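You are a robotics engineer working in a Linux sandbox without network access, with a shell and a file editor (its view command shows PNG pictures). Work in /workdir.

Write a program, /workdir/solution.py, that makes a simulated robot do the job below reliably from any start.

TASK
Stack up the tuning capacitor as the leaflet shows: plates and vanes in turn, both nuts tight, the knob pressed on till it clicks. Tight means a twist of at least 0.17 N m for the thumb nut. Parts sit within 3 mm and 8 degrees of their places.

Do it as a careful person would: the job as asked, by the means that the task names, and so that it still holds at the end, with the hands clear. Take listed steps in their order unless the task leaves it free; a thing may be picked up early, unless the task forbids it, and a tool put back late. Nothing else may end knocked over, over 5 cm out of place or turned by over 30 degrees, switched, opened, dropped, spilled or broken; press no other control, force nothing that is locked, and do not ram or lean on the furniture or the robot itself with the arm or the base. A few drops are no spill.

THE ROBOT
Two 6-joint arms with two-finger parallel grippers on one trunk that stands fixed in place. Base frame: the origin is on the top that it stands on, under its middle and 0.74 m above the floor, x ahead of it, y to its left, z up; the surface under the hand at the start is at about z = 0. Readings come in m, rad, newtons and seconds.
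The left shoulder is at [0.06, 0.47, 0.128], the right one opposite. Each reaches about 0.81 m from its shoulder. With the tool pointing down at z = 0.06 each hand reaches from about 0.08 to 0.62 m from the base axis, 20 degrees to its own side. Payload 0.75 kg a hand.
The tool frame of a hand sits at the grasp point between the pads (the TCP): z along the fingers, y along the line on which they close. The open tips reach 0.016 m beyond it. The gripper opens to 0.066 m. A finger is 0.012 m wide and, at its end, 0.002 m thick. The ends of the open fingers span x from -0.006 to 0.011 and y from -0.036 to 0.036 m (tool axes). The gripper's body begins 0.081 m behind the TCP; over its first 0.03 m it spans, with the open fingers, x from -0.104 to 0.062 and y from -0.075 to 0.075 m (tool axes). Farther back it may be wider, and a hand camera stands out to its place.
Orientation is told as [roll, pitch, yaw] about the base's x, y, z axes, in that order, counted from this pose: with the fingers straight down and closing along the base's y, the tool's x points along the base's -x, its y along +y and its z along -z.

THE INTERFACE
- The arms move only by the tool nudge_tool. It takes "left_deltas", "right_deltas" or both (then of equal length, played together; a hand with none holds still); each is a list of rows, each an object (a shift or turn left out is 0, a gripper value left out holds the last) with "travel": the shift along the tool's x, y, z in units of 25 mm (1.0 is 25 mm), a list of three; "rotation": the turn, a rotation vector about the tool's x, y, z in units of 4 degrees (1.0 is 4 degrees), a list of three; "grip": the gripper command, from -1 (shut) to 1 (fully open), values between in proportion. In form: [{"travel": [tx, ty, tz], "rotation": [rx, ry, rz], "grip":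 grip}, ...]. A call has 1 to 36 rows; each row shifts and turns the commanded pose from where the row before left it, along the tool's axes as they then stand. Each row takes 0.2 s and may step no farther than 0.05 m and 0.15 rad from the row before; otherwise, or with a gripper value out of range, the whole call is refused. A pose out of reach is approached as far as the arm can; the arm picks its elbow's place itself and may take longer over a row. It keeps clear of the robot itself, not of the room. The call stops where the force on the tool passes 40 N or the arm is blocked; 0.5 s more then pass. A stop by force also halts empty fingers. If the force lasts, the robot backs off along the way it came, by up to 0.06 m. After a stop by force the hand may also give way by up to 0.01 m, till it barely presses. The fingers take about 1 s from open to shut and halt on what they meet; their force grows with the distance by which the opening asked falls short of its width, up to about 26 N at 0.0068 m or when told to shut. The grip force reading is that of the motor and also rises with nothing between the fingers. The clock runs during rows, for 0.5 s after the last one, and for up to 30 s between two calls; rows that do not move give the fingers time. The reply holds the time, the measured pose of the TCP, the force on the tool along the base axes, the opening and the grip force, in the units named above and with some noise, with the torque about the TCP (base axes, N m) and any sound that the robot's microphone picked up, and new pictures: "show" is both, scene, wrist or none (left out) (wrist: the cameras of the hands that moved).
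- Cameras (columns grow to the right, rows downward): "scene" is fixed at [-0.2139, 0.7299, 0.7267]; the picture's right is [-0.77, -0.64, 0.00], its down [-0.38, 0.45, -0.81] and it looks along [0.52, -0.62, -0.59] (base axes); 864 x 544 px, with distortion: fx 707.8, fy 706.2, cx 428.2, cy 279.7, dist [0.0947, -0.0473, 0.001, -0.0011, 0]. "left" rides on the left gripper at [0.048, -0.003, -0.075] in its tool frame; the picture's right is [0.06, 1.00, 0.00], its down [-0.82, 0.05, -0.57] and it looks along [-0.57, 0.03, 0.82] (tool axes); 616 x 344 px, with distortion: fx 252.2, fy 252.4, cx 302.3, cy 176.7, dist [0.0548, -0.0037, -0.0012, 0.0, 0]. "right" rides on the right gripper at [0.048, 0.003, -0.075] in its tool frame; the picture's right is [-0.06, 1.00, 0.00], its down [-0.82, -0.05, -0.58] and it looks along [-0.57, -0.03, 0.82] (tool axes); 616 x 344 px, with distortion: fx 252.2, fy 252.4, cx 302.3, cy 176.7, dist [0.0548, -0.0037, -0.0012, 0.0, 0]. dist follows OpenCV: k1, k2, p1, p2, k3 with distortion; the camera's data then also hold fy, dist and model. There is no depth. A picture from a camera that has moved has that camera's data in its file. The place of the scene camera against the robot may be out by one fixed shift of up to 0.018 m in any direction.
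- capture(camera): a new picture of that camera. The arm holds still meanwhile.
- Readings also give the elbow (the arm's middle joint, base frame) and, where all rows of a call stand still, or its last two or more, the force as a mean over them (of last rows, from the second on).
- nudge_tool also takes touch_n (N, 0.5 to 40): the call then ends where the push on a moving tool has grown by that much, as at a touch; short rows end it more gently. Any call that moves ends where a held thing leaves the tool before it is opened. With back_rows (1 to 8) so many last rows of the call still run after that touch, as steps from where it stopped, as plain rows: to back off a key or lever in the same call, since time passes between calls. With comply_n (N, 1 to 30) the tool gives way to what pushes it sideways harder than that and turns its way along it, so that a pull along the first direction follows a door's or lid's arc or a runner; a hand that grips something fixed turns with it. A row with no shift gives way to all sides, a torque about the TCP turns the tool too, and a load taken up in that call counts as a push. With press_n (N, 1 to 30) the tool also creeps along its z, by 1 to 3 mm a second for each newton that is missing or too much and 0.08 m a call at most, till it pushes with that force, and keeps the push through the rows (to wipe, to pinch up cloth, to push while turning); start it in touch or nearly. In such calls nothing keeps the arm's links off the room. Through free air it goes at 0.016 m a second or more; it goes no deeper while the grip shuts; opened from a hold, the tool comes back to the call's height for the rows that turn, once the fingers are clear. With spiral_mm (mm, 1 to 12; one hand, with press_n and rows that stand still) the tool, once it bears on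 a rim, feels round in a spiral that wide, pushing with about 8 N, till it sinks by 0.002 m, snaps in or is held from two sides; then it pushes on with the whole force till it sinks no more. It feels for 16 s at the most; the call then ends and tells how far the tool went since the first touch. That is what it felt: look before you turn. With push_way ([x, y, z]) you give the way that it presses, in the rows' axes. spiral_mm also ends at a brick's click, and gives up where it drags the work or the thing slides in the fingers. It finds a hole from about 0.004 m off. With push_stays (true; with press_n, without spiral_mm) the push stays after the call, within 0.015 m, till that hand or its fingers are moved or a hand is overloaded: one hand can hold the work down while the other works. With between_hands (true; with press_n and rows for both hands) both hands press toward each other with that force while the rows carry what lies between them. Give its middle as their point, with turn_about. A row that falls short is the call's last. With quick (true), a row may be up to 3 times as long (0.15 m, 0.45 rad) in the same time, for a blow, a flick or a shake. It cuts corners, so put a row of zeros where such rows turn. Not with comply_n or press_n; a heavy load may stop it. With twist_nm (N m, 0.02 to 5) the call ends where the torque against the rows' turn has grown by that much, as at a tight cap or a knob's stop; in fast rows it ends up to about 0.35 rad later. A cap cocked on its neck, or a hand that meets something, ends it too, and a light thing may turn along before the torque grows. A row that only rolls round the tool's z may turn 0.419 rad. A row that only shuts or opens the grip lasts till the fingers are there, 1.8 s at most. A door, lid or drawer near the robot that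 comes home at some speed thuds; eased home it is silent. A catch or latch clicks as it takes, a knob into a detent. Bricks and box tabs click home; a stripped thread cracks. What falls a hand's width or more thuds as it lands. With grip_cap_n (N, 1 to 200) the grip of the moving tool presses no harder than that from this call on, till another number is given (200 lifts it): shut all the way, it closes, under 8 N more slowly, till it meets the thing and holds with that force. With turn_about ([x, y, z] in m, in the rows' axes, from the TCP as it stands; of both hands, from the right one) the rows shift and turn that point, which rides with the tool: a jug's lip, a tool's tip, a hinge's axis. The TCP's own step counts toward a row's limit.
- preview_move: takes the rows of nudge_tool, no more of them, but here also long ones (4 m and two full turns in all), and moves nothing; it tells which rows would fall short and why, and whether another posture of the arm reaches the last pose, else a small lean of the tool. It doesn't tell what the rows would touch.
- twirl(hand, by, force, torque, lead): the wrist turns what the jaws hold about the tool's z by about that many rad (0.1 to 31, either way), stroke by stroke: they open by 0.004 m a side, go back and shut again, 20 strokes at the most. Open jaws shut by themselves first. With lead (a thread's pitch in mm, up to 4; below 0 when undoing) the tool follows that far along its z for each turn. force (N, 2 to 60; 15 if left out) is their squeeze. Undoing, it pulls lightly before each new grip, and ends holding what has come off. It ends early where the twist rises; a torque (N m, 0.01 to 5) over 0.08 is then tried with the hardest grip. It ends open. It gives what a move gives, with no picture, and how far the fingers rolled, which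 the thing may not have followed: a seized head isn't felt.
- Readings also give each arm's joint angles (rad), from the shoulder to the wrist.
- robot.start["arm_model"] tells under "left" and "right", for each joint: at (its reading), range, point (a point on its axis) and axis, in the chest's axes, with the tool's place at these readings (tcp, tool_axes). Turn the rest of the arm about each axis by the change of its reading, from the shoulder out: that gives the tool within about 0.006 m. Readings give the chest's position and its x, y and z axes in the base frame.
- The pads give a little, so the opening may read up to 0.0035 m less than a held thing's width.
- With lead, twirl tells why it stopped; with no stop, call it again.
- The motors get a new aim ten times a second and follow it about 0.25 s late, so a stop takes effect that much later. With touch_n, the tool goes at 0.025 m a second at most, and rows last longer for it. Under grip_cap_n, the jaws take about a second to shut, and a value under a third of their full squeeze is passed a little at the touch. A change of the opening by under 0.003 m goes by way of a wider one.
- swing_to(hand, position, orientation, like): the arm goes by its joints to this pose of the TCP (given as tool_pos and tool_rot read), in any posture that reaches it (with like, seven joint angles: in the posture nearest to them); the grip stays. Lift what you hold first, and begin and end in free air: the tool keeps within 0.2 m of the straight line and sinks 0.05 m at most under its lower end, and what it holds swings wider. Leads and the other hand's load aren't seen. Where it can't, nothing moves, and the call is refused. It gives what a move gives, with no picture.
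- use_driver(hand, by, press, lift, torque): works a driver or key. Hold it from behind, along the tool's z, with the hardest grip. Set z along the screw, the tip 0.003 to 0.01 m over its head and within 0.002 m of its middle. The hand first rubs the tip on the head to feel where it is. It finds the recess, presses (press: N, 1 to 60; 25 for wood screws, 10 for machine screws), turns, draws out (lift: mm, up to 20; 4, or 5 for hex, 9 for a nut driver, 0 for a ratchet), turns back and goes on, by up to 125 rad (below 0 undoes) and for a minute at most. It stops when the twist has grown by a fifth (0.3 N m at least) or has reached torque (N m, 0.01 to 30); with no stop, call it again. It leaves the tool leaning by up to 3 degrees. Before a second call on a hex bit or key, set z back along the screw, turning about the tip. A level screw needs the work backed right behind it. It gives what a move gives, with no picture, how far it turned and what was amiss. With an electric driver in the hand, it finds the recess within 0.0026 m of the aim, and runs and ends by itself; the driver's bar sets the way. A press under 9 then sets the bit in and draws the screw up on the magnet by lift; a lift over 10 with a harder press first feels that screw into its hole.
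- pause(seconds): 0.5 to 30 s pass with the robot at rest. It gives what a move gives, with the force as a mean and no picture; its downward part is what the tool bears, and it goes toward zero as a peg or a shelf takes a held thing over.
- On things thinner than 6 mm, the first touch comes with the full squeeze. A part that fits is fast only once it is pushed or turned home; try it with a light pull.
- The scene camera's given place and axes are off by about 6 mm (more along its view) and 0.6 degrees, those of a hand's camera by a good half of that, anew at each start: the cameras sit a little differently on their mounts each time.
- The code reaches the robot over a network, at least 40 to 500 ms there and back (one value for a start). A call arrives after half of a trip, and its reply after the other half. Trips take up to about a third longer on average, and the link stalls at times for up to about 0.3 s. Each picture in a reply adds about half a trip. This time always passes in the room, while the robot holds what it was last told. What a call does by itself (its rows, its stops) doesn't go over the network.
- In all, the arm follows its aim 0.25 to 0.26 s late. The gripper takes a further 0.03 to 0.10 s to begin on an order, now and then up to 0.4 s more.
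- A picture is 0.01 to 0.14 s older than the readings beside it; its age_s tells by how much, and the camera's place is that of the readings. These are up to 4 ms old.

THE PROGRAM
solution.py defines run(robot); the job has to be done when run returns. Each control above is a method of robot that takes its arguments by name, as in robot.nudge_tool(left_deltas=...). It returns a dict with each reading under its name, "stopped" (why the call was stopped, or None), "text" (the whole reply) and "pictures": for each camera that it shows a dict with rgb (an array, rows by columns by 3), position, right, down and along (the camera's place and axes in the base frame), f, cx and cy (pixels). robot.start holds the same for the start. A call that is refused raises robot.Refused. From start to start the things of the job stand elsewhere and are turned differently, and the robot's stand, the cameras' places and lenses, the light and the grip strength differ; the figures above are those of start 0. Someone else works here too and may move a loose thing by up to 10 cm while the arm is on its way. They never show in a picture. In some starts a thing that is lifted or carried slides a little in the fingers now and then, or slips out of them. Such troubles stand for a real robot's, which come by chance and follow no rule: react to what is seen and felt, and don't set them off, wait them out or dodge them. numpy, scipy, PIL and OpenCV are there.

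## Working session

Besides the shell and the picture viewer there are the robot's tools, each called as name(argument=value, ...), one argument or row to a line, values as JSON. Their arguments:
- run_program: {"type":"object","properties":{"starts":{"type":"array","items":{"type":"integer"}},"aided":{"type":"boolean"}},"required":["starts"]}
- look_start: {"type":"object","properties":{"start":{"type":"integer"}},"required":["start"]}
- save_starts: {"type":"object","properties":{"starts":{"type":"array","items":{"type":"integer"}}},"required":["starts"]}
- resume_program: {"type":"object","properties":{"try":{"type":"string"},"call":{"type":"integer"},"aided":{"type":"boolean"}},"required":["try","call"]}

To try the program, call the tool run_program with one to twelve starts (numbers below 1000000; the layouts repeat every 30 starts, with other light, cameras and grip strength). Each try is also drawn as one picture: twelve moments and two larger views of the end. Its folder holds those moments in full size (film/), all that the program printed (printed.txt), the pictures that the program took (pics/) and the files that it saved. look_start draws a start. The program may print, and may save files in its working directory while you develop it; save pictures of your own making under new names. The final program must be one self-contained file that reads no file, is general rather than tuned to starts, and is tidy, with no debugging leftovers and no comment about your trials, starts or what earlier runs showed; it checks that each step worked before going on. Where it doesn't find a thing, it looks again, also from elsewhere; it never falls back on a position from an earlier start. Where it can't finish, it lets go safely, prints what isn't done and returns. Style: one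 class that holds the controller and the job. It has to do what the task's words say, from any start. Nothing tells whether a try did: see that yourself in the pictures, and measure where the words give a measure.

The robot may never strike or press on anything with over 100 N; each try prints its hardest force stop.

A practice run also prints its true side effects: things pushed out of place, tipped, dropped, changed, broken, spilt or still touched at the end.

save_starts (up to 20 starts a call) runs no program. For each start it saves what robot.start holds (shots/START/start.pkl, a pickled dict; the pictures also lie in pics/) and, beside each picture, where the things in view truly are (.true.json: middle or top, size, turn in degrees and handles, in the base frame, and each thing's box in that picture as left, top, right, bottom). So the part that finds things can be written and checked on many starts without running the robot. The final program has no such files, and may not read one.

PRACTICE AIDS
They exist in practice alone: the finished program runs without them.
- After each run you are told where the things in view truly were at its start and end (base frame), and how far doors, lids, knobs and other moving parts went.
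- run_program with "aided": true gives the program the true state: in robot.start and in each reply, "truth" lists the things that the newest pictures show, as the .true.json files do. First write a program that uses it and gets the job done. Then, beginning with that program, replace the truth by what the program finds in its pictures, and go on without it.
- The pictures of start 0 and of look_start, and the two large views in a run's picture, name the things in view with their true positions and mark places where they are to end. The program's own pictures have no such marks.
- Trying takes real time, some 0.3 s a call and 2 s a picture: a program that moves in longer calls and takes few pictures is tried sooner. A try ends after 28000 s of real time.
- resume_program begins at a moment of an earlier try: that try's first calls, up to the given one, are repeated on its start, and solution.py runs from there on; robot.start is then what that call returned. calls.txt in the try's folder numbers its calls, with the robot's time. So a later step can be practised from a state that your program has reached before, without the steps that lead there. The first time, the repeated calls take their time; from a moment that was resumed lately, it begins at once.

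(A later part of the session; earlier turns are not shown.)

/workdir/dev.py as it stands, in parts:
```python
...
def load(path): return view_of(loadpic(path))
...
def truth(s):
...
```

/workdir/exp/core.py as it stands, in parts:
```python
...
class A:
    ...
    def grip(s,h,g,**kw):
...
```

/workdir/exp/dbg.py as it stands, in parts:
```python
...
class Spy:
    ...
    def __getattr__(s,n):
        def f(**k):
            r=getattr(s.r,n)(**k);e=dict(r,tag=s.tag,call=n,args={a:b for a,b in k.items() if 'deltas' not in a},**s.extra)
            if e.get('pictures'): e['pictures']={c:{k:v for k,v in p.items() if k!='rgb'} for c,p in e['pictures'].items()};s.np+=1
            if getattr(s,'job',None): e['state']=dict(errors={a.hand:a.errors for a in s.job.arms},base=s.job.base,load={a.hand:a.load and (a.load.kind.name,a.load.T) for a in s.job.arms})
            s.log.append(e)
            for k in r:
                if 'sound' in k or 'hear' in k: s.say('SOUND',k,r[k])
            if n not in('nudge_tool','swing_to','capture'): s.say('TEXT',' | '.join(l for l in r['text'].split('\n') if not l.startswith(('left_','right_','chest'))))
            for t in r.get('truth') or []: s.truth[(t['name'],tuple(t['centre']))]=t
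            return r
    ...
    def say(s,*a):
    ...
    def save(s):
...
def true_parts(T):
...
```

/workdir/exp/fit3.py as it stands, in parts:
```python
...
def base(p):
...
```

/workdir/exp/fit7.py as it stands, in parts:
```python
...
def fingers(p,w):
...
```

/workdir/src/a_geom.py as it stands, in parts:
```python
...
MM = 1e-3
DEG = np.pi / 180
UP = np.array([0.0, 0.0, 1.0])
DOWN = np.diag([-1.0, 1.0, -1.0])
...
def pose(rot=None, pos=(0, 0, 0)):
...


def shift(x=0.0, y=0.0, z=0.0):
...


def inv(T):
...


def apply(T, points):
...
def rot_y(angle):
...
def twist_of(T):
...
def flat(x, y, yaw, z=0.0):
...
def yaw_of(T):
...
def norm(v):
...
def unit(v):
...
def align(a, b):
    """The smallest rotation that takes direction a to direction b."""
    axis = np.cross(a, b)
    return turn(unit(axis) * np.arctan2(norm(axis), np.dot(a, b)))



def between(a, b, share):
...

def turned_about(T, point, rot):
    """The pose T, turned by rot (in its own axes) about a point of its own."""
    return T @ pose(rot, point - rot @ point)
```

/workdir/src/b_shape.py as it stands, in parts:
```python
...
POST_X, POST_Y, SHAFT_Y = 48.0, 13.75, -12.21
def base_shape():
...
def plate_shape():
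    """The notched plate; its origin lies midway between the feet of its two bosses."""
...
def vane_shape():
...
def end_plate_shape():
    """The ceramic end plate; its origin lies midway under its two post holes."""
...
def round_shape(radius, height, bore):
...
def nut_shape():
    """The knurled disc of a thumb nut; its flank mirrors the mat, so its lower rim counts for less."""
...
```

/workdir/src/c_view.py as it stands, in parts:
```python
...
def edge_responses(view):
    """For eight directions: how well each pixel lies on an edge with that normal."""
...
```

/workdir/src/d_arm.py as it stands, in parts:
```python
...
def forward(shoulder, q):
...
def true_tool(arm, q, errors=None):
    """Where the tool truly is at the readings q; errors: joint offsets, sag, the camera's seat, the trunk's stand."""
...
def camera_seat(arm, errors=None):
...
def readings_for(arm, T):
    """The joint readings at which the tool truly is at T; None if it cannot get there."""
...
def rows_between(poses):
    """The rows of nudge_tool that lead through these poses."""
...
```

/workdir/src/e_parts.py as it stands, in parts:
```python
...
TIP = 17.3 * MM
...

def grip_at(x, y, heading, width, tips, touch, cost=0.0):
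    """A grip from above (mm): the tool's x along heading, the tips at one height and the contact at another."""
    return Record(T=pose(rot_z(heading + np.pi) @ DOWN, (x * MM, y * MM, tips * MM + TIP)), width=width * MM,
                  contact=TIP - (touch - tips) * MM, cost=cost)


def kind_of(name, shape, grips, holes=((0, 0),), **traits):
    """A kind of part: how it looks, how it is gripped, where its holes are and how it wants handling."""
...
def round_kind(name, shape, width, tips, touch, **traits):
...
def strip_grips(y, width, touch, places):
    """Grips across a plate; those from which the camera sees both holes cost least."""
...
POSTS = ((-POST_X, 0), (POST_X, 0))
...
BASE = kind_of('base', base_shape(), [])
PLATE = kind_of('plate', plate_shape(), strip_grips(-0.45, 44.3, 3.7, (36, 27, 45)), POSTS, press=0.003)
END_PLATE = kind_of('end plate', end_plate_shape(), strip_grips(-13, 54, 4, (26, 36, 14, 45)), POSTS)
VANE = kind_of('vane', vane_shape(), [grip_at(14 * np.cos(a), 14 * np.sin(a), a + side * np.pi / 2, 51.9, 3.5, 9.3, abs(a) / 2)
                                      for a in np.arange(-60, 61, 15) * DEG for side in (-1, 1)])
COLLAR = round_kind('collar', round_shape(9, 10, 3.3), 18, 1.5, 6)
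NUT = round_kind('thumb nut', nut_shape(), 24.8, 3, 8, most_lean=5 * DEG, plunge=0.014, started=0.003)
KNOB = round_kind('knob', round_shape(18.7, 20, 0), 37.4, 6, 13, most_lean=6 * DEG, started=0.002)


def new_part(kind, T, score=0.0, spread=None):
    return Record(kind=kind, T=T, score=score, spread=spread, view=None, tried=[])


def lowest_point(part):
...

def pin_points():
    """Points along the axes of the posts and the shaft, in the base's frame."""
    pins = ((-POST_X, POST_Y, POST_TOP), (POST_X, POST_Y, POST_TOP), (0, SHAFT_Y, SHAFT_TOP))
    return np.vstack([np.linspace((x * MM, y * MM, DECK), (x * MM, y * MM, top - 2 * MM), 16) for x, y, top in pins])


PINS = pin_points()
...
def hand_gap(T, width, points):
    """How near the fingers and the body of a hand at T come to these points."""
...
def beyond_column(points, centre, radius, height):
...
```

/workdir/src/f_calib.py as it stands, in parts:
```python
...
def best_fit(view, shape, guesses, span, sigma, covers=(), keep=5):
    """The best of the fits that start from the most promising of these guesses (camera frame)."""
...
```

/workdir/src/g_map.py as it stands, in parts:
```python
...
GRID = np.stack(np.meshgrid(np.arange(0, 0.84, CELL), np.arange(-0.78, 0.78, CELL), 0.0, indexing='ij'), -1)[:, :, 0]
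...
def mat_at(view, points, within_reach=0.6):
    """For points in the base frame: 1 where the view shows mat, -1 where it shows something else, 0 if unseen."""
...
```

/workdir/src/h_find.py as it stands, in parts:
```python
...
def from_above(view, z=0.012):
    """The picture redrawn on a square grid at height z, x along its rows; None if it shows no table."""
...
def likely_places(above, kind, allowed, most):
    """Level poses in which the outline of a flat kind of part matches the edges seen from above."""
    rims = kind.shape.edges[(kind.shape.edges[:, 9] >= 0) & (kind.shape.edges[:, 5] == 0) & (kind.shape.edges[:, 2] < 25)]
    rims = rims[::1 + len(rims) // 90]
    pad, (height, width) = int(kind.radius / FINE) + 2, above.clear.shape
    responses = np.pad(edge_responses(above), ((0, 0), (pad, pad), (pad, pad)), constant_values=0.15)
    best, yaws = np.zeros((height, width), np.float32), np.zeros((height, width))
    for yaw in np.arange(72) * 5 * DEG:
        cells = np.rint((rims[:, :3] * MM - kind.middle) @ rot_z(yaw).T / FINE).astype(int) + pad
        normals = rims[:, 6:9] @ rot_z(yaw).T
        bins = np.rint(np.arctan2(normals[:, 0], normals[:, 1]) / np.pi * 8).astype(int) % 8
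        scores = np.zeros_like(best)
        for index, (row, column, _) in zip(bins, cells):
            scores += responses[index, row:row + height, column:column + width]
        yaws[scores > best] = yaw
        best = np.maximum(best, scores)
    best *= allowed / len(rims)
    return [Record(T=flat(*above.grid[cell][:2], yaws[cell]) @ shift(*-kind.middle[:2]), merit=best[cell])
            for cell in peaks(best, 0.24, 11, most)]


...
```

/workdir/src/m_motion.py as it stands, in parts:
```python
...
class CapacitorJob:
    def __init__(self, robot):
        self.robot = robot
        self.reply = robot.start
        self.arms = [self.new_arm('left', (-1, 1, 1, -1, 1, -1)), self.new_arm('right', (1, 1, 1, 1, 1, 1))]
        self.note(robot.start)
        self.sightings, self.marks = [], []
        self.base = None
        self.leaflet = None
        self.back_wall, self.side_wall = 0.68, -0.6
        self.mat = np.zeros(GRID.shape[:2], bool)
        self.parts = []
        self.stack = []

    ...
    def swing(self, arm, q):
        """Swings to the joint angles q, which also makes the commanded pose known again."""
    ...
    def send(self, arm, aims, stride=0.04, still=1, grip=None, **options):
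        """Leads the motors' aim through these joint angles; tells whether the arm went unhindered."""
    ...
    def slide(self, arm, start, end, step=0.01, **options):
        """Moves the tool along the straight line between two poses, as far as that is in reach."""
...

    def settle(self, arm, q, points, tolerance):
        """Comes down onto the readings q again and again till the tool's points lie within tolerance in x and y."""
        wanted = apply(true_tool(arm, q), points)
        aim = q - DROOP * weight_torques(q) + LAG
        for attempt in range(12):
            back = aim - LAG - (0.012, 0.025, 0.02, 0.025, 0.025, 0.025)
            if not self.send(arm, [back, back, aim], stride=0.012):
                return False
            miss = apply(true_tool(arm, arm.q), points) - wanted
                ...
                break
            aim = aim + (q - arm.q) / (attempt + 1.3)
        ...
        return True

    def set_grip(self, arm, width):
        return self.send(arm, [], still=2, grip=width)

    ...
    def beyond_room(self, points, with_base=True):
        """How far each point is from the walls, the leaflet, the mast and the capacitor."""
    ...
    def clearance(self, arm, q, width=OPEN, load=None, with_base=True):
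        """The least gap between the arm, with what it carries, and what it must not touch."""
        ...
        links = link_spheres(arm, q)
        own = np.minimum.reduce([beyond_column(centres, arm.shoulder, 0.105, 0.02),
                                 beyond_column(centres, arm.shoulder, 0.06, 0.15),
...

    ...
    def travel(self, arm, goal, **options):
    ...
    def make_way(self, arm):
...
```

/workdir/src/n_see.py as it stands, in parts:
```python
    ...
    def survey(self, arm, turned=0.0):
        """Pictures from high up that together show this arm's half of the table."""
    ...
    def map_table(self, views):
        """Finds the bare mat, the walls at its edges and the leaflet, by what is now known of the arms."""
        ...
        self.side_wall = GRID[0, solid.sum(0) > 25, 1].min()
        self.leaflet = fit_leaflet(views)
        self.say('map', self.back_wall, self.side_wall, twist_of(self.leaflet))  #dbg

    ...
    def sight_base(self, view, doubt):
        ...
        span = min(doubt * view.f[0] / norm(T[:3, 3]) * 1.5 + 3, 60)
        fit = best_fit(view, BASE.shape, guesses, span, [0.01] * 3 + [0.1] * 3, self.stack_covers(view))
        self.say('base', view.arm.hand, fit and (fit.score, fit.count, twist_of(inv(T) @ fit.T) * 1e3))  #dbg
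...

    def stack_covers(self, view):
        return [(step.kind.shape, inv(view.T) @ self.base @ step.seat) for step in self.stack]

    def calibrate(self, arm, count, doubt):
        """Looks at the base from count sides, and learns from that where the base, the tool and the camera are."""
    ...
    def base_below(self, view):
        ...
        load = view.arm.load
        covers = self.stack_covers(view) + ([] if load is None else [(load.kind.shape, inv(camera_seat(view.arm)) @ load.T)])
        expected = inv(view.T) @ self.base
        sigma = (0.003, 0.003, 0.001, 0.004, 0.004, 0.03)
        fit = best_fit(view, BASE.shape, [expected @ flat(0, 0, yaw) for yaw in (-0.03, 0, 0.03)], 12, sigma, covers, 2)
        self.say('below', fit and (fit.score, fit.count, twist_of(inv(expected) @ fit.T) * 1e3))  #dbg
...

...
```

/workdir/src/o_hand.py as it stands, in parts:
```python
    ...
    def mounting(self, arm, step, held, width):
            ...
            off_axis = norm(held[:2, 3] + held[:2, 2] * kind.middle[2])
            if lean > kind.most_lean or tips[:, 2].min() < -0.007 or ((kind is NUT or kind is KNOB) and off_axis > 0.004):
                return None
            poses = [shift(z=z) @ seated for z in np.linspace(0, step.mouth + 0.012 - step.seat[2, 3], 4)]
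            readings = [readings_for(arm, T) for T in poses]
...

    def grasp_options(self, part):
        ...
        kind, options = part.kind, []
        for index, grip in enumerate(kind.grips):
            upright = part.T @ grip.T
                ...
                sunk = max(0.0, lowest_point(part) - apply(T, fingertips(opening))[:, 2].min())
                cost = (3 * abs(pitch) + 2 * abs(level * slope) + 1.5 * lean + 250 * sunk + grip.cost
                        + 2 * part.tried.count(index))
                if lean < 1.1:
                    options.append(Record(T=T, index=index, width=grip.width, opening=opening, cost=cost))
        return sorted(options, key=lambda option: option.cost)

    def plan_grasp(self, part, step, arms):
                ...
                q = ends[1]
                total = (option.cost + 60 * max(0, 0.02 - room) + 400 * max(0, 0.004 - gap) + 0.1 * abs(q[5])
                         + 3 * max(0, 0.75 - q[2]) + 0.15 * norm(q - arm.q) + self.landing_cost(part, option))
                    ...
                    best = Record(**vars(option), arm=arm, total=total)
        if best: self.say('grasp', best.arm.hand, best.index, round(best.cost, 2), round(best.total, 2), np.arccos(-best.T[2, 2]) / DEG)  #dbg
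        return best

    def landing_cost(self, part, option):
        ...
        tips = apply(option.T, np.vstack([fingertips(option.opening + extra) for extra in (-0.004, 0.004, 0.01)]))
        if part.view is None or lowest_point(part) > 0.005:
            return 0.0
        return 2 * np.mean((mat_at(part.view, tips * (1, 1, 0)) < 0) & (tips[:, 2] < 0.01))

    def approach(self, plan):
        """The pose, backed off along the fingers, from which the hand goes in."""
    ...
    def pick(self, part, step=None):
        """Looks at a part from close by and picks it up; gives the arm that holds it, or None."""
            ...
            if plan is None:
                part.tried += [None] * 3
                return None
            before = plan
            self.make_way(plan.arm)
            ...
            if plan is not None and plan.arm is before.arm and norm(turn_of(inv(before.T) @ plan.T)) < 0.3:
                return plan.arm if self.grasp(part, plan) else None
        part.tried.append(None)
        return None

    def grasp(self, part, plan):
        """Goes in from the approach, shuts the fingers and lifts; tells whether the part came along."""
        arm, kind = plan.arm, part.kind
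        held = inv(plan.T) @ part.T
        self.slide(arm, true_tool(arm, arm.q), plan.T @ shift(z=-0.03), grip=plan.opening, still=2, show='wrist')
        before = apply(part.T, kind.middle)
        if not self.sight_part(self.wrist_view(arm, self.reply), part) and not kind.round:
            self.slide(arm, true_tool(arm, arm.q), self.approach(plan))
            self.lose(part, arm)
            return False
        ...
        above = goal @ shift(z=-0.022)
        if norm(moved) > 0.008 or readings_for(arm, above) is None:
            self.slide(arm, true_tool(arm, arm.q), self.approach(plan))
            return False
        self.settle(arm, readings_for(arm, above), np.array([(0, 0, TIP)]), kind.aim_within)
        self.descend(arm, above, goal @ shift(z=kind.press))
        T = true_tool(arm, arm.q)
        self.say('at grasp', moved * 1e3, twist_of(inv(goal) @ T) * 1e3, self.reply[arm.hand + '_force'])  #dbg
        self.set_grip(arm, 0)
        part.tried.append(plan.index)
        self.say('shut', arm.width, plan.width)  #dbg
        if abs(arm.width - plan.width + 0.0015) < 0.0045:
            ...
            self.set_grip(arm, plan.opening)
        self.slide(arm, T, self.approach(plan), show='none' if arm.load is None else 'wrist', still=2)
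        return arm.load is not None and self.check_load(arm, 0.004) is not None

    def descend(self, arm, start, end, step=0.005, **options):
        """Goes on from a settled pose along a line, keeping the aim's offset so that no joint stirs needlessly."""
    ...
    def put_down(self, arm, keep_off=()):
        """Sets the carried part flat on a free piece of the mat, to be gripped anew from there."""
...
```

```bash
cd /workdir
python3 - <<'E'
def sub(p,a,b,n=1):
    s=open(p).read();assert s.count(a)>=1,(p,a);open(p,'w').write(s.replace(a,b) if n==0 else s.replace(a,b,n))
# merged shape
sub('src/e_parts.py','''def pin_points():''','''def stacked_shape(steps):
    """The base, hidden in part by what has been put on it."""
    def grown(inside, x, y):
        return lambda u, v: inside(u - x, v - y) + 0.6

    shape = base_shape()
    for step in steps:
        x, y, z = step.seat[:3, 3] / MM
        shape.slabs += [(z0 + z, z1 + z, grown(inside, x, y)) for z0, z1, inside in step.kind.shape.slabs]
        shape.rods += [(u + x, v + y, r + 0.6, z0 + z, z1 + z, 0) for u, v, r, z0, z1, _ in step.kind.shape.rods]
    return shape


def pin_points():''')
sub('src/n_see.py','''best_fit(view, BASE.shape, guesses, span, [0.01] * 3 + [0.1] * 3, self.stack_covers(view))''','''best_fit(view, stacked_shape(self.stack), guesses, span, [0.01] * 3 + [0.1] * 3)''')
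sub('src/n_see.py','''    def stack_covers(self, view):
        return [(step.kind.shape, inv(view.T) @ self.base @ step.seat) for step in self.stack]

''','')
sub('src/n_see.py','''covers = self.stack_covers(view) + ([] if load is None else [(load.kind.shape, inv(camera_seat(view.arm)) @ load.T)])''','''covers = [] if load is None else [(load.kind.shape, inv(camera_seat(view.arm)) @ load.T)]''')
sub('src/n_see.py','''        fit = best_fit(view, BASE.shape, [expected @ flat(0, 0, yaw) for yaw in (-0.03, 0, 0.03)], 12, sigma, covers, 2)''','''        guesses = [expected @ flat(0, 0, yaw) for yaw in (-0.03, 0, 0.03)]
        fit = best_fit(view, stacked_shape(self.stack), guesses, 12, sigma, covers, 2)''')
# grips
sub('src/e_parts.py','''contact=TIP - (touch - tips) * MM, cost=cost)''','''contact=TIP - (touch - tips) * MM, cost=cost, on_part=on_part)''')
sub('src/e_parts.py','''touch, cost=0.0):''','''touch, cost=0.0, on_part=False):''')
sub('src/e_parts.py','''PLATE = kind_of('plate', plate_shape(), strip_grips(-0.45, 44.3, 3.7, (36, 27, 45)), POSTS, press=0.003)
END_PLATE = kind_of('end plate', end_plate_shape(), strip_grips(-13, 54, 4, (26, 36, 14, 45)), POSTS)
VANE = kind_of('vane', vane_shape(), [grip_at(14 * np.cos(a), 14 * np.sin(a), a + side * np.pi / 2, 51.9, 3.5, 9.3, abs(a) / 2)
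                                      for a in np.arange(-60, 61, 15) * DEG for side in (-1, 1)])
COLLAR = round_kind('collar', round_shape(9, 10, 3.3), 18, 1.5, 6)
NUT = round_kind('thumb nut', nut_shape(), 24.8, 3, 8, most_lean=5 * DEG, plunge=0.014, started=0.003)
KNOB = round_kind('knob', round_shape(18.7, 20, 0), 37.4, 6, 13, most_lean=6 * DEG, started=0.002)
''','''BOSS_GRIPS = [grip_at(side * POST_X, 0, a, 16, 5.5, 9, 2.5, True) for side in (-1, 1) for a in np.arange(8) * np.pi / 4]
BLADE_GRIPS = [grip_at(14 * np.cos(a), 14 * np.sin(a), a + side * np.pi / 2, 51.9, 3.5, 9.3, abs(a) / 2)
               for a in np.arange(-60, 61, 15) * DEG for side in (-1, 1)]
PLATE = kind_of('plate', plate_shape(), strip_grips(-0.45, 44.3, 3.7, (36, 27, 45)) + BOSS_GRIPS, POSTS,
                shallowest=0.0028, press=0.003)
END_PLATE = kind_of('end plate', end_plate_shape(), strip_grips(-13, 54, 4, (26, 36, 14, 45)), POSTS, shallowest=0.005)
VANE = kind_of('vane', vane_shape(), BLADE_GRIPS, shallowest=0.008)
COLLAR = round_kind('collar', round_shape(9, 10, 3.3), 18, 1.5, 6, shallowest=0.007)
NUT = round_kind('thumb nut', nut_shape(), 24.8, 3, 8, shallowest=0.009, most_lean=5 * DEG, plunge=0.014, started=0.003)
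KNOB = round_kind('knob', round_shape(18.7, 20, 0), 37.4, 6, 13, shallowest=0.014, most_lean=6 * DEG, started=0.002)
''')
sub('src/e_parts.py','view=None, tried=[])','view=None, tried=[], failures=0)')
sub('src/m_motion.py','beyond_column(centres, arm.shoulder, 0.105, 0.02)','beyond_column(centres, arm.shoulder, 0.102, 0.077)')
sub('src/m_motion.py','''    def set_grip(self''','''    def can_follow(self, arm, readings):
        """Whether the controller, which keeps clear of the robot's own body, would go through these readings."""
        rows = rows_between([forward(arm.shoulder, q) for q in (arm.aim, *readings)])
        return 'fall short' not in self.robot.preview_move(**{arm.hand + '_deltas': rows})['text']

    def set_grip(self''')
p='src/o_hand.py'
sub(p,'''            if lean > kind.most_lean or tips[:, 2].min() < -0.007 or ((kind is NUT or kind is KNOB) and off_axis > 0.004):
                return None
''','''            if (lean > kind.most_lean or tips[:, 2].min() < -0.007 or tips[:, 2].mean() > kind.shallowest
                    or ((kind is NUT or kind is KNOB) and off_axis > 0.004)):
                return None
''')
sub(p,'''                cost = (3 * abs(pitch) + 2 * abs(level * slope) + 1.5 * lean + 250 * sunk + grip.cost
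                        + 2 * part.tried.count(index))
                if lean < 1.1:
                    options.append(Record(T=T, index=index, width=grip.width, opening=opening, cost=cost))
''','''                cost = 3 * abs(pitch) + 2 * abs(level * slope) + 1.5 * lean + 250 * sunk + grip.cost
                if lean < 1.1:
                    cost += sum(2.5 * likeness(T, failed) for failed in part.tried)
                    options.append(Record(T=T, grip=grip, width=grip.width, opening=opening, cost=cost))
''')
sub(p,'for index, grip in enumerate(kind.grips):','for grip in kind.grips:')
sub(p,'''(option.cost + 60 * max(0, 0.02 - room) + 400''','''(option.cost + 60 * max(0, 0.02 - room) + 300 * max(0, 0.008 - room) + 400''')
sub(p,'''best.arm.hand, best.index,''','''best.arm.hand, [g is best.grip for g in part.kind.grips].index(True),''')
sub(p,'''        if part.view is None or lowest_point(part) > 0.005:
            return 0.0
        return 2 * np.mean((mat_at(part.view, tips * (1, 1, 0)) < 0) & (tips[:, 2] < 0.01))
''','''        if part.view is None or option.grip.on_part or lowest_point(part) > 0.005:
            return 0.0
        return np.mean((mat_at(part.view, tips * (1, 1, 0)) < 0) * np.interp(tips[:, 2], (0.006, 0.008, 0.011), (5, 2, 0)))
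''')
sub(p,'''                part.tried += [None] * 3
                return None
''','''                break
''')
sub(p,'''                return plan.arm if self.grasp(part, plan) else None
        part.tried.append(None)
        return None
''','''                if self.grasp(part, plan):
                    return plan.arm
                break
        part.failures += 1
        return None
''')
sub(p,'''        held = inv(plan.T) @ part.T
        self.slide(''','''        held = inv(plan.T) @ part.T
        part.tried.append(plan.T)
        if not self.can_follow(arm, [readings_for(arm, plan.T @ shift(z=z)) for z in (-0.035, 0.004)]):
            self.say('cannot follow')  #dbg
            return False
        self.slide(''')
sub(p,'''        if norm(moved) > 0.008 or readings_for(arm, above) is None:
            self.slide(arm, true_tool(arm, arm.q), self.approach(plan))
            return False
        self.settle(arm, readings_for(arm, above), np.array([(0, 0, TIP)]), kind.aim_within)
        self.descend(arm, above, goal @ shift(z=kind.press))
''','''        q = readings_for(arm, above)
        if norm(moved) > 0.008 or q is None or not self.settle(arm, q, np.array([(0, 0, TIP)]), kind.aim_within):
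            self.retreat(arm, self.approach(plan))
            return False
        softness = min(1.0, (norm(goal[:2, 3] - arm.shoulder[:2]) / 0.45) ** 2)
        self.descend(arm, above, goal @ shift(z=kind.press * softness))
''')
sub(p,'''        part.tried.append(plan.index)
''','')
sub(p,'''            self.slide(arm, true_tool(arm, arm.q), self.approach(plan))
            self.lose''','''            self.retreat(arm, self.approach(plan))
            self.lose''')
sub(p,'''        self.slide(arm, T, self.approach(plan), show=''','''        self.retreat(arm, self.approach(plan), show=''')
sub('src/m_motion.py','''    def settle(self''','''    def retreat(self, arm, end, **options):
        return self.slide(arm, true_tool(arm, arm.q), end, **options)

    def settle(self''')
sub('src/a_geom.py','''def turned_about(''','''def likeness(a, b):
    """Near 1 for two poses of a hand that would take hold in the same way, near 0 for unlike ones."""
    step = twist_of(inv(a) @ b)
    return np.exp(-(norm(step[:3]) / 0.015) ** 2 - (norm(step[3:]) / 0.45) ** 2)


def turned_about(''')
sub('src/a_geom.py','''np.dot(a, b)))


''','''np.dot(a, b)))

''')
sub('src/h_find.py','''    responses = np.pad(edge_responses(above), ((0, 0), (pad, pad), (pad, pad)), constant_values=0.15)
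''','''    responses = np.pad(edge_responses(above), ((0, 0), (pad, pad), (pad, pad)), constant_values=0.15)
''')
E
cat >> src/g_map.py <<'E'


def swept(points, way, margin):
    """Which points (in the base's frame) its slab comes within margin of, as it is moved by way."""
    half, way = np.array([0.079, 0.061]) + margin, np.where(np.abs(way[:2]) < 1e-6, 1e-6, way[:2])
    enter, leave = np.sort([(points[:, :2] - half) / way, (points[:, :2] + half) / way], 0)
    return np.maximum(enter.max(1), 0) < np.minimum(leave.min(1), 1)
E
cat > src/q_base.py <<'E'

    # ------------------------------------------------------------ finding the base and drawing it within reach

    def open_table(self, view, grid):
        """Which points of a grid lie on the table, with none of the tall things before them in this view."""
        coarse = grid[::4, ::4].reshape(-1, 3)
        gaps = []
        for height in (0.0, 0.03, 0.06, 0.1, 0.15, 0.2):
            points = coarse + (view.T[:3, 3] - coarse) * min(1.0, height / view.T[2, 3])
            gaps += [self.beyond_room(points, False), *(beyond_column(points, arm.shoulder, 0.09, 0.03) for arm in self.arms)]
        free = (np.min(gaps, 0) > 0) & (coarse[:, 0] > 0.02) & (coarse[:, 1] < self.table_edge)
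        return np.kron(free.reshape(grid[::4, ::4].shape[:2]), np.ones((4, 4)))[:grid.shape[0], :grid.shape[1]] > 0

    def find_base(self, views):
        """Searches these views for the base and marks its place; tells whether it was found."""
        places = []
        for view in views:
            above = from_above(view, 0.02)
            if above is not None:
                allowed = self.open_table(view, above.grid) & (above.clear > 0)
                places += [(view, place) for place in likely_places(above, BASE, allowed, 3)]
        best = Record(score=0.55, T=None)
        for view, place in sorted(places, key=lambda item: -item[1].merit)[:24]:
            guesses = [inv(view.T) @ place.T @ flat(0, 0, yaw + about, z)
                       for yaw in (-0.05, 0, 0.05) for about in (0, np.pi) for z in (-0.025, -0.008, 0.008, 0.025)]
            fit = best_fit(view, stacked_shape(self.stack), guesses, 14, [0.015] * 3 + [0.08] * 3, keep=6)
            if fit is not None and fit.count > 120 and fit.score > best.score:
                best = Record(score=fit.score, T=view.T @ fit.T)
            if best.score > 0.8:
                break
        self.say('found base', best.score, best.T is not None and twist_of(best.T))  #dbg
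        if best.T is not None:
            self.mark_base(best.T)
        return best.T is not None

    def mark_base(self, T):
        self.base = flat(*T[:2, 3], yaw_of(T))
        self.marks.append(self.base)

    def handovers(self, T):
        """How many parts would have to change hands with the base at T; a pin that no arm reaches counts for far more."""
        def ease(x, y):
            point = apply(T, (x * MM, y * MM, 0))
            return np.array([np.clip((0.565 - norm(point[:2] - arm.shoulder[:2])) / 0.025, 0, 1) for arm in self.arms])

        posts, shaft = [ease(side * POST_X, POST_Y) for side in (-1, 1)], ease(0, SHAFT_Y)
        across = np.maximum(ease(-36, POST_Y), ease(36, POST_Y))
        count = 12 * sum(1 - pin.max() for pin in (*posts, shaft)) + 40 * max(0.0, 0.18 - T[0, 3])
        for part in self.parts:
            distances = np.array([norm(part.T[:2, 3] - arm.shoulder[:2]) for arm in self.arms])
            eases = np.mean(posts, 0) if part.kind is NUT else across if len(part.kind.holes) > 1 else shaft
            count += 1 - eases[distances <= max(0.56, distances.min())].max()
        return count

    def plan_shift(self):
        """The best way to draw the base over the mat, with the parts that lie in that way; None if it can stay."""
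        back = inv(self.base)
        outlines = [apply(back @ part.T, part.kind.points) for part in self.parts]
        things = apply(back, GRID[~self.mat])
        things = things[(np.linalg.norm(things, axis=1) < 0.4) & ~swept(things, np.zeros(2), 0.012)]
        for points in outlines:
            things = things[np.linalg.norm(things[:, None, :2] - points[None, ::4, :2], axis=2).min(1) > 0.013]
        best = Record(cost=self.handovers(self.base) - 1.2, way=None)
        for x, y in itertools.product(np.arange(0.16, 0.37, 0.01), np.arange(-0.14, 0.145, 0.01)):
            way = np.array([x, y, 0]) - self.base[:3, 3] * (1, 1, 0)
            cost = self.handovers(shift(*way) @ self.base) + 5 * norm(way)
            if cost < best.cost:
                local = back[:3, :3] @ way
                blocking = [part for part, points in zip(self.parts, outlines)
                            if (swept(points, local, 0.008) & (points[:, :2] @ local[:2] > 0)).any()]
                cost += 1.2 * len(blocking) + 0.04 * swept(things, local, 0).sum() + 0.01 * swept(things, local, 0.008).sum()
                if cost < best.cost:
                    best = Record(cost=cost, way=way, blocking=blocking)
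        self.say('shift', self.handovers(self.base), best.cost, best.way, best.way is not None and [p.kind.name for p in best.blocking])  #dbg
        return None if best.way is None else best

    def plan_pull(self, way):
        """A grip low on the square shaft that can draw the base along way, if possible with the flats of the fingers."""
        posts, options = apply(self.base, PINS[:32]), []
        for arm, quarter, askew, pitch in itertools.product(self.arms, range(4), (0, -0.3, 0.3), np.arange(-4, 5) * 0.14):
            T = (self.base @ flat(0, SHAFT_Y * MM, quarter * np.pi / 2 + askew, 0.04) @ pose(DOWN @ rot_y(pitch))
                 @ shift(-0.003, 0, 0.008 - TIP))
            path = [readings_for(arm, shift(*step) @ T) for step in (0.08 * UP, 0 * way, way / 2, way, way + 0.08 * UP)]
            if any(q is None for q in path) or np.abs(np.diff(path, axis=0)).max() > 1:
                continue
            room = min(self.clearance(arm, q, 0.026, with_base=False) for q in path)
            gap = min(hand_gap(shift(z=z) @ T, 0.026, posts) for z in (0, 0.03))
            if room > 0.01 and gap > 0.002:
                cost = (2 * abs(pitch) + 1.5 * abs(askew) + 3 * abs(unit(way) @ T[:3, 0]) ** 2 + 3 * max(0, 0.75 - path[0][2])
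                        + 0.1 * abs(path[0][5]) + 20 * max(0, 0.03 - room))
                options.append(Record(arm=arm, T=T, cost=cost))
        return min(options, key=lambda option: option.cost, default=None)

    def pull_base(self, way):
        """Takes the base by its shaft and draws it along way; the aim is led on as far as the soft joints yield."""
        plan = self.plan_pull(way)
        if plan is None:
            return False
        arm, above = plan.arm, shift(z=0.08) @ plan.T
        self.say('pull', arm.hand, plan.cost, np.arccos(-plan.T[2, 2]) / DEG, unit(way) @ plan.T[:3, :3])  #dbg
        self.make_way(arm)
        self.travel(arm, readings_for(arm, above), grip=0.026)
        if self.slide(arm, above, plan.T) and self.set_grip(arm, 0) and arm.width > 0.004:
            start = true_tool(arm, arm.q)
            held, lead = inv(start) @ self.base, arm.aim - arm.q
            for distance in np.r_[np.arange(0.008, norm(way), 0.012), [norm(way)] * 4]:
                q = readings_for(arm, shift(*distance * unit(way)) @ plan.T)
                if q is None or not self.send(arm, [q + lead], stride=0.012, still=0) or arm.width < 0.004:
                    break
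                self.say('  ', distance, (true_tool(arm, arm.q) - start)[:3, 3] * 1e3, (q - arm.q) * 1e3, self.reply[arm.hand + '_force'], arm.width)  #dbg
                lead = np.clip(lead + 0.6 * (q - arm.q), -0.16, 0.16)
            self.swing(arm, arm.q)
            self.mark_base(true_tool(arm, arm.q) @ held)
        self.set_grip(arm, 0.026)
        self.retreat(arm, shift(z=0.08) @ true_tool(arm, arm.q))
        return True

    def bring_base_in_reach(self):
        """Draws the base to where both arms reach its pins, after taking loose parts out of the way."""
        for _ in range(10):
            plan = self.plan_shift()
            if plan is None:
                return
            blocking = [part for part in plan.blocking if part.failures < 3]
            if blocking:
                arm = self.pick(blocking[0])
                if arm is not None:
                    self.put_down(arm, [self.base[:3, 3] + share * plan.way for share in (0.5, 1)])
                continue
            if not self.pull_base(plan.way):
                return
            self.refind_base()
            return  #dbg

    def refind_base(self):
        for arm in sorted(self.arms, key=lambda arm: norm(true_tool(arm, arm.q)[:3, 3] - self.base[:3, 3])):
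            self.make_way(arm)
            self.say('ok', self.calibrate(arm, 3, 0.02))  #dbg
E
python3 - <<'E'
def sub(p,a,b,n=1):
    s=open(p).read();assert s.count(a)>=1,(p,a);open(p,'w').write(s.replace(a,b) if n==0 else s.replace(a,b,n))
sub('/workdir/src/m_motion.py','self.back_wall, self.side_wall = 0.68, -0.6','self.back_wall, self.side_wall, self.table_edge = 0.68, -0.6, 0.6')
sub('/workdir/src/n_see.py','''        self.leaflet = fit''','''        self.table_edge = GRID[0, solid.sum(0) > 25, 1].max()
        self.leaflet = fit''')
sub('/workdir/src/n_see.py','self.back_wall, self.side_wall, twist','self.back_wall, self.side_wall, self.table_edge, twist')
E
cat > exp/e11.py <<'E'
def run(robot):
    import traceback
    spy=Spy(robot);j=CapacitorJob(spy);spy.job=j;L,R=j.arms
    try:
        spy.tag='survey';views=j.survey(L)+j.survey(R);j.map_table(views);spy.tag='calib'
        T=list(spy.truth.values());b=[t for t in T if t['name']=='capacitor base'][0];j.say('TRUE BASE',b['centre'],b['yaw']*DEG)
        if not j.find_base(views): return
        j.say('ok',j.calibrate(R,4,.025));j.make_way(L);j.say('ok',j.calibrate(L,4,.025));j.map_table(views)
        np.save('mat.npy',j.mat)
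        j.parts=true_parts(T);j.say(len(j.parts));spy.tag='shift';j.bring_base_in_reach();j.say('handovers',j.handovers(j.base))
        j.say('TRUE BASE',[(t['centre'],t['yaw']*DEG) for t in spy.truth.values() if t['name']=='capacitor base'][-1])
    except Exception: j.say(traceback.format_exc())
    finally: spy.save()
E
sed -i "s/if n not in('nudge_tool','swing_to','capture')/if n not in('nudge_tool','swing_to','capture','preview_move')/" exp/dbg.py
./b.sh e11; python3 - <<'E'
exec(open('/workdir/dev.py').read())
for s in range(30):
    b=[t for t in truth(s) if t['name']=='capacitor base'];print(s,b and (b[0]['centre'][:2],b[0]['yaw']),end=' | ')
E
```

```text
0 ([0.325, -0.012], 169.0) | 1 ([0.311, 0.092], 89.0) | 2 ([0.378, 0.002], -164.0) | 3 ([0.288, 0.038], -7.0) | 4 ([0.337, -0.013], -93.0) | 5 ([0.367, 0.095], -93.0) | 6 ([0.39, 0.029], -99.0) | 7 ([0.344, -0.108], 3.0) | 8 ([0.356, 0.027], 28.0) | 9 ([0.182, -0.044], 89.0) | 10 ([0.358, -0.115], 151.0) | 11 ([0.349, -0.072], -97.0) | 12 ([0.298, 0.062], -91.0) | 13 ([0.35, 0.005], -90.0) | 14 ([0.359, -0.009], -90.0) | 15 ([0.35, 0.005], -90.0) | 16 ([0.391, 0.051], 83.0) | 17 ([0.297, -0.013], 92.0) | 18 ([0.417, -0.019], -32.0) | 19 ([0.305, -0.047], -92.0) | 20 ([0.213, 0.059], 30.0) | 21 ([0.373, 0.009], -117.0) | 22 ([0.29, -0.031], -93.0) | 23 ([0.333, 0.07], 178.0) | 24 ([0.36, 0.082], 38.0) | 25 ([0.28, -0.04], 169.0) | 26 ([0.141, -0.083], 86.0) | 27 ([0.222, -0.074], 1.0) | 28 ([0.335, -0.047], -10.0) | 29 ([0.149, 0.034], 73.0) | 
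```

run_program(
  starts=[0,18,10,5],
  aided=true,
)

```text
start 0: the program ran to its end; ended at 135 s after 29 calls; force stops 0; side effects: none; picture: runs/022_start0/film.png
truly, at the start (base frame, m): capacitor base middle [0.325, -0.012, 0.051], turned 169.0 degrees; notched plate middle [0.164, 0.331, 0.015], turned -177.0 degrees; notched plate middle [0.304, 0.381, 0.009], turned -151.0 degrees; notched plate middle [0.16, 0.121, 0.01], turned -74.0 degrees; notched plate middle [0.474, 0.326, 0.015], turned -173.0 degrees; ceramic end plate middle [0.232, 0.259, 0.02], turned 175.0 degrees; brass vane middle [0.421, -0.133, 0.006], turned -94.0 degrees; brass vane middle [0.575, -0.365, 0.006], turned 97.0 degrees; brass vane middle [0.288, -0.194, 0.015], turned 48.0 degrees; brass vane middle [0.322, -0.294, 0.015], turned -175.0 degrees; red collar middle [0.211, -0.395, 0.014], turned -127.0 degrees; thumb nut middle [0.122, -0.287, 0.007], turned -174.0 degrees; thumb nut middle [0.131, -0.352, 0.007], turned 58.0 degrees; fluted black knob middle [0.17, -0.074, 0.01], turned 18.0 degrees; yellow test lead middle [0.32, 0.42, 0.003]; red test lead middle [0.319, 0.53, 0.003]
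truly, at the end (base frame, m): capacitor base middle [0.325, -0.012, 0.051], turned 169.0 degrees; notched plate middle [0.164, 0.331, 0.015], turned -177.0 degrees; notched plate middle [0.304, 0.381, 0.009], turned -151.0 degrees; notched plate middle [0.16, 0.121, 0.01], turned -74.0 degrees; notched plate middle [0.474, 0.326, 0.015], turned -173.0 degrees; ceramic end plate middle [0.232, 0.259, 0.02], turned 175.0 degrees; brass vane middle [0.421, -0.133, 0.006], turned -94.0 degrees; brass vane middle [0.575, -0.365, 0.006], turned 97.0 degrees; brass vane middle [0.288, -0.194, 0.015], turned 48.0 degrees; brass vane middle [0.322, -0.294, 0.015], turned -175.0 degrees; red collar middle [0.211, -0.395, 0.014], turned -127.0 degrees; thumb nut middle [0.122, -0.287, 0.007], turned -174.0 degrees; thumb nut middle [0.131, -0.352, 0.007], turned 58.0 degrees; fluted black knob middle [0.17, -0.074, 0.01], turned 18.0 degrees; leaflet middle [0.583, -0.057, 0.133], turned -91.0 degrees; plate board middle [0.32, 0.22, 0.008], turned -90.0 degrees

start 18: the program ran to its end; ended at 290 s after 66 calls; force stops 0; side effects: none; picture: runs/022_start18/film.png
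truly, at the start (base frame, m): capacitor base middle [0.417, -0.019, 0.051], turned -32.0 degrees; notched plate middle [0.2, 0.352, 0.015], turned 141.0 degrees; notched plate middle [0.203, 0.08, 0.01], turned -74.0 degrees; notched plate middle [0.167, -0.115, 0.006], turned 145.0 degrees; notched plate middle [0.453, 0.348, 0.018], turned 89.0 degrees; ceramic end plate middle [0.377, 0.15, 0.02], turned -177.0 degrees; brass vane middle [0.3, -0.187, 0.014], turned 169.0 degrees; brass vane middle [0.171, -0.32, 0.006], turned -179.0 degrees; brass vane middle [0.177, -0.222, 0.006], turned 117.0 degrees; brass vane middle [0.377, -0.279, 0.015], turned 7.0 degrees; red collar middle [0.482, -0.183, 0.01], turned 96.0 degrees; thumb nut middle [0.448, -0.437, 0.011], turned 58.0 degrees; thumb nut middle [0.274, 0.04, 0.007], turned -13.0 degrees; fluted black knob middle [0.387, -0.397, 0.019], turned 126.0 degrees; plate board middle [0.342, 0.222, 0.008], turned -88.0 degrees; vane board middle [0.37, -0.31, 0.005], turned -90.0 degrees
truly, at the end (base frame, m): capacitor base middle [0.354, -0.041, 0.051], turned -32.0 degrees; notched plate middle [0.2, 0.352, 0.015], turned 141.0 degrees; notched plate middle [0.203, 0.08, 0.01], turned -74.0 degrees; notched plate middle [0.167, -0.115, 0.006], turned 145.0 degrees; notched plate middle [0.453, 0.348, 0.018], turned 89.0 degrees; ceramic end plate middle [0.377, 0.15, 0.02], turned -177.0 degrees; brass vane middle [0.3, -0.187, 0.014], turned 169.0 degrees; brass vane middle [0.171, -0.32, 0.006], turned -179.0 degrees; brass vane middle [0.177, -0.222, 0.006], turned 117.0 degrees; brass vane middle [0.377, -0.279, 0.015], turned 7.0 degrees; red collar middle [0.482, -0.183, 0.01], turned 96.0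 degrees; thumb nut middle [0.448, -0.437, 0.011], turned 58.0 degrees; thumb nut middle [0.142, -0.001, 0.007], turned -18.0 degrees; fluted black knob middle [0.387, -0.397, 0.019], turned 126.0 degrees; plate board middle [0.342, 0.222, 0.008], turned -88.0 degrees; leaflet middle [0.63, -0.045, 0.133], turned -90.0 degrees

start 10: the program ran to its end; ended at 239 s after 57 calls; force stops 0; side effects: none; picture: runs/022_start10/film.png
truly, at the start (base frame, m): capacitor base middle [0.358, -0.115, 0.051], turned 151.0 degrees; notched plate middle [0.217, 0.254, 0.01], turned -89.0 degrees; notched plate middle [0.25, 0.106, 0.02], turned -140.0 degrees; notched plate middle [0.417, 0.027, 0.009], turned -11.0 degrees; notched plate middle [0.491, 0.309, 0.01], turned 13.0 degrees; ceramic end plate middle [0.451, 0.161, 0.02], turned 159.0 degrees; brass vane middle [0.35, -0.284, 0.015], turned 149.0 degrees; brass vane middle [0.462, -0.312, 0.015], turned -144.0 degrees; brass vane middle [0.144, -0.052, 0.006], turned -10.0 degrees; brass vane middle [0.154, -0.344, 0.006], turned 68.0 degrees; red collar middle [0.207, -0.167, 0.005], turned 58.0 degrees; thumb nut middle [0.365, -0.384, 0.016], turned -103.0 degrees; thumb nut middle [0.598, -0.392, 0.007], turned 154.0 degrees; fluted black knob middle [0.35, -0.495, 0.015], turned -8.0 degrees; red test lead middle [0.369, 0.48, 0.003]; vane board middle [0.37, -0.36, 0.005], turned -90.0 degrees
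truly, at the end (base frame, m): capacitor base middle [0.273, -0.04, 0.051], turned 152.0 degrees; notched plate middle [0.216, 0.255, 0.01], turned -89.0 degrees; notched plate middle [0.25, 0.108, 0.02], turned -141.0 degrees; notched plate middle [0.417, 0.027, 0.009], turned -11.0 degrees; notched plate middle [0.492, 0.31, 0.01], turned 13.0 degrees; ceramic end plate middle [0.451, 0.161, 0.02], turned 159.0 degrees; brass vane middle [0.35, -0.284, 0.015], turned 149.0 degrees; brass vane middle [0.462, -0.312, 0.015], turned -144.0 degrees; brass vane middle [0.144, -0.052, 0.006], turned -10.0 degrees; brass vane middle [0.154, -0.344, 0.006], turned 68.0 degrees; red collar middle [0.207, -0.167, 0.005], turned 58.0 degrees; thumb nut middle [0.365, -0.384, 0.016], turned -103.0 degrees; thumb nut middle [0.598, -0.392, 0.007], turned 154.0 degrees; fluted black knob middle [0.35, -0.495, 0.015], turned -8.0 degrees; plate board middle [0.37, 0.171, 0.008], turned -90.0 degrees; vane board middle [0.37, -0.36, 0.005], turned -90.0 degrees

start 5: the program ran to its end; ended at 333 s after 96 calls; force stops 0; side effects: none; picture: runs/022_start5/film.png
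truly, at the start (base frame, m): capacitor base middle [0.367, 0.095, 0.051], turned -93.0 degrees; notched plate middle [0.189, 0.373, 0.02], turned 65.0 degrees; notched plate middle [0.149, -0.021, 0.006], turned -130.0 degrees; notched plate middle [0.164, 0.13, 0.006], turned -110.0 degrees; notched plate middle [0.442, 0.375, 0.016], turned 44.0 degrees; ceramic end plate middle [0.367, 0.267, 0.02], turned -1.0 degrees; brass vane middle [0.52, -0.252, 0.006], turned 1.0 degrees; brass vane middle [0.412, -0.311, 0.015], turned 151.0 degrees; brass vane middle [0.117, -0.241, 0.006], turned -53.0 degrees; brass vane middle [0.404, -0.064, 0.006], turned 157.0 degrees; red collar middle [0.381, -0.229, 0.014], turned -166.0 degrees; thumb nut middle [0.254, 0.102, 0.007], turned 146.0 degrees; thumb nut middle [0.13, -0.167, 0.007], turned 179.0 degrees; fluted black knob middle [0.244, -0.037, 0.01], turned -84.0 degrees; vane board middle [0.32, -0.21, 0.005], turned -90.0 degrees; leaflet middle [0.581, 0.066, 0.133], turned -91.0 degrees
truly, at the end (base frame, m): capacitor base middle [0.343, 0.048, 0.051], turned -93.0 degrees; notched plate middle [0.189, 0.373, 0.02], turned 65.0 degrees; notched plate middle [0.149, -0.021, 0.006], turned -130.0 degrees; notched plate middle [0.164, 0.13, 0.006], turned -110.0 degrees; notched plate middle [0.442, 0.375, 0.016], turned 44.0 degrees; ceramic end plate middle [0.367, 0.267, 0.02], turned -1.0 degrees; brass vane middle [0.52, -0.252, 0.006], turned 1.0 degrees; brass vane middle [0.117, -0.241, 0.006], turned -53.0 degrees; brass vane middle [0.515, -0.362, 0.006], turned 120.0 degrees; red collar middle [0.381, -0.229, 0.014], turned -166.0 degrees; thumb nut middle [0.107, 0.21, 0.007], turned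 117.0 degrees; thumb nut middle [0.13, -0.167, 0.007], turned 179.0 degrees; fluted black knob middle [0.094, -0.121, 0.01], turned -56.0 degrees; vane board middle [0.32, -0.21, 0.005], turned -90.0 degrees; leaflet middle [0.581, 0.066, 0.133], turned -91.0 degrees; plate board middle [0.297, 0.343, 0.008], turned -91.0 degrees
```

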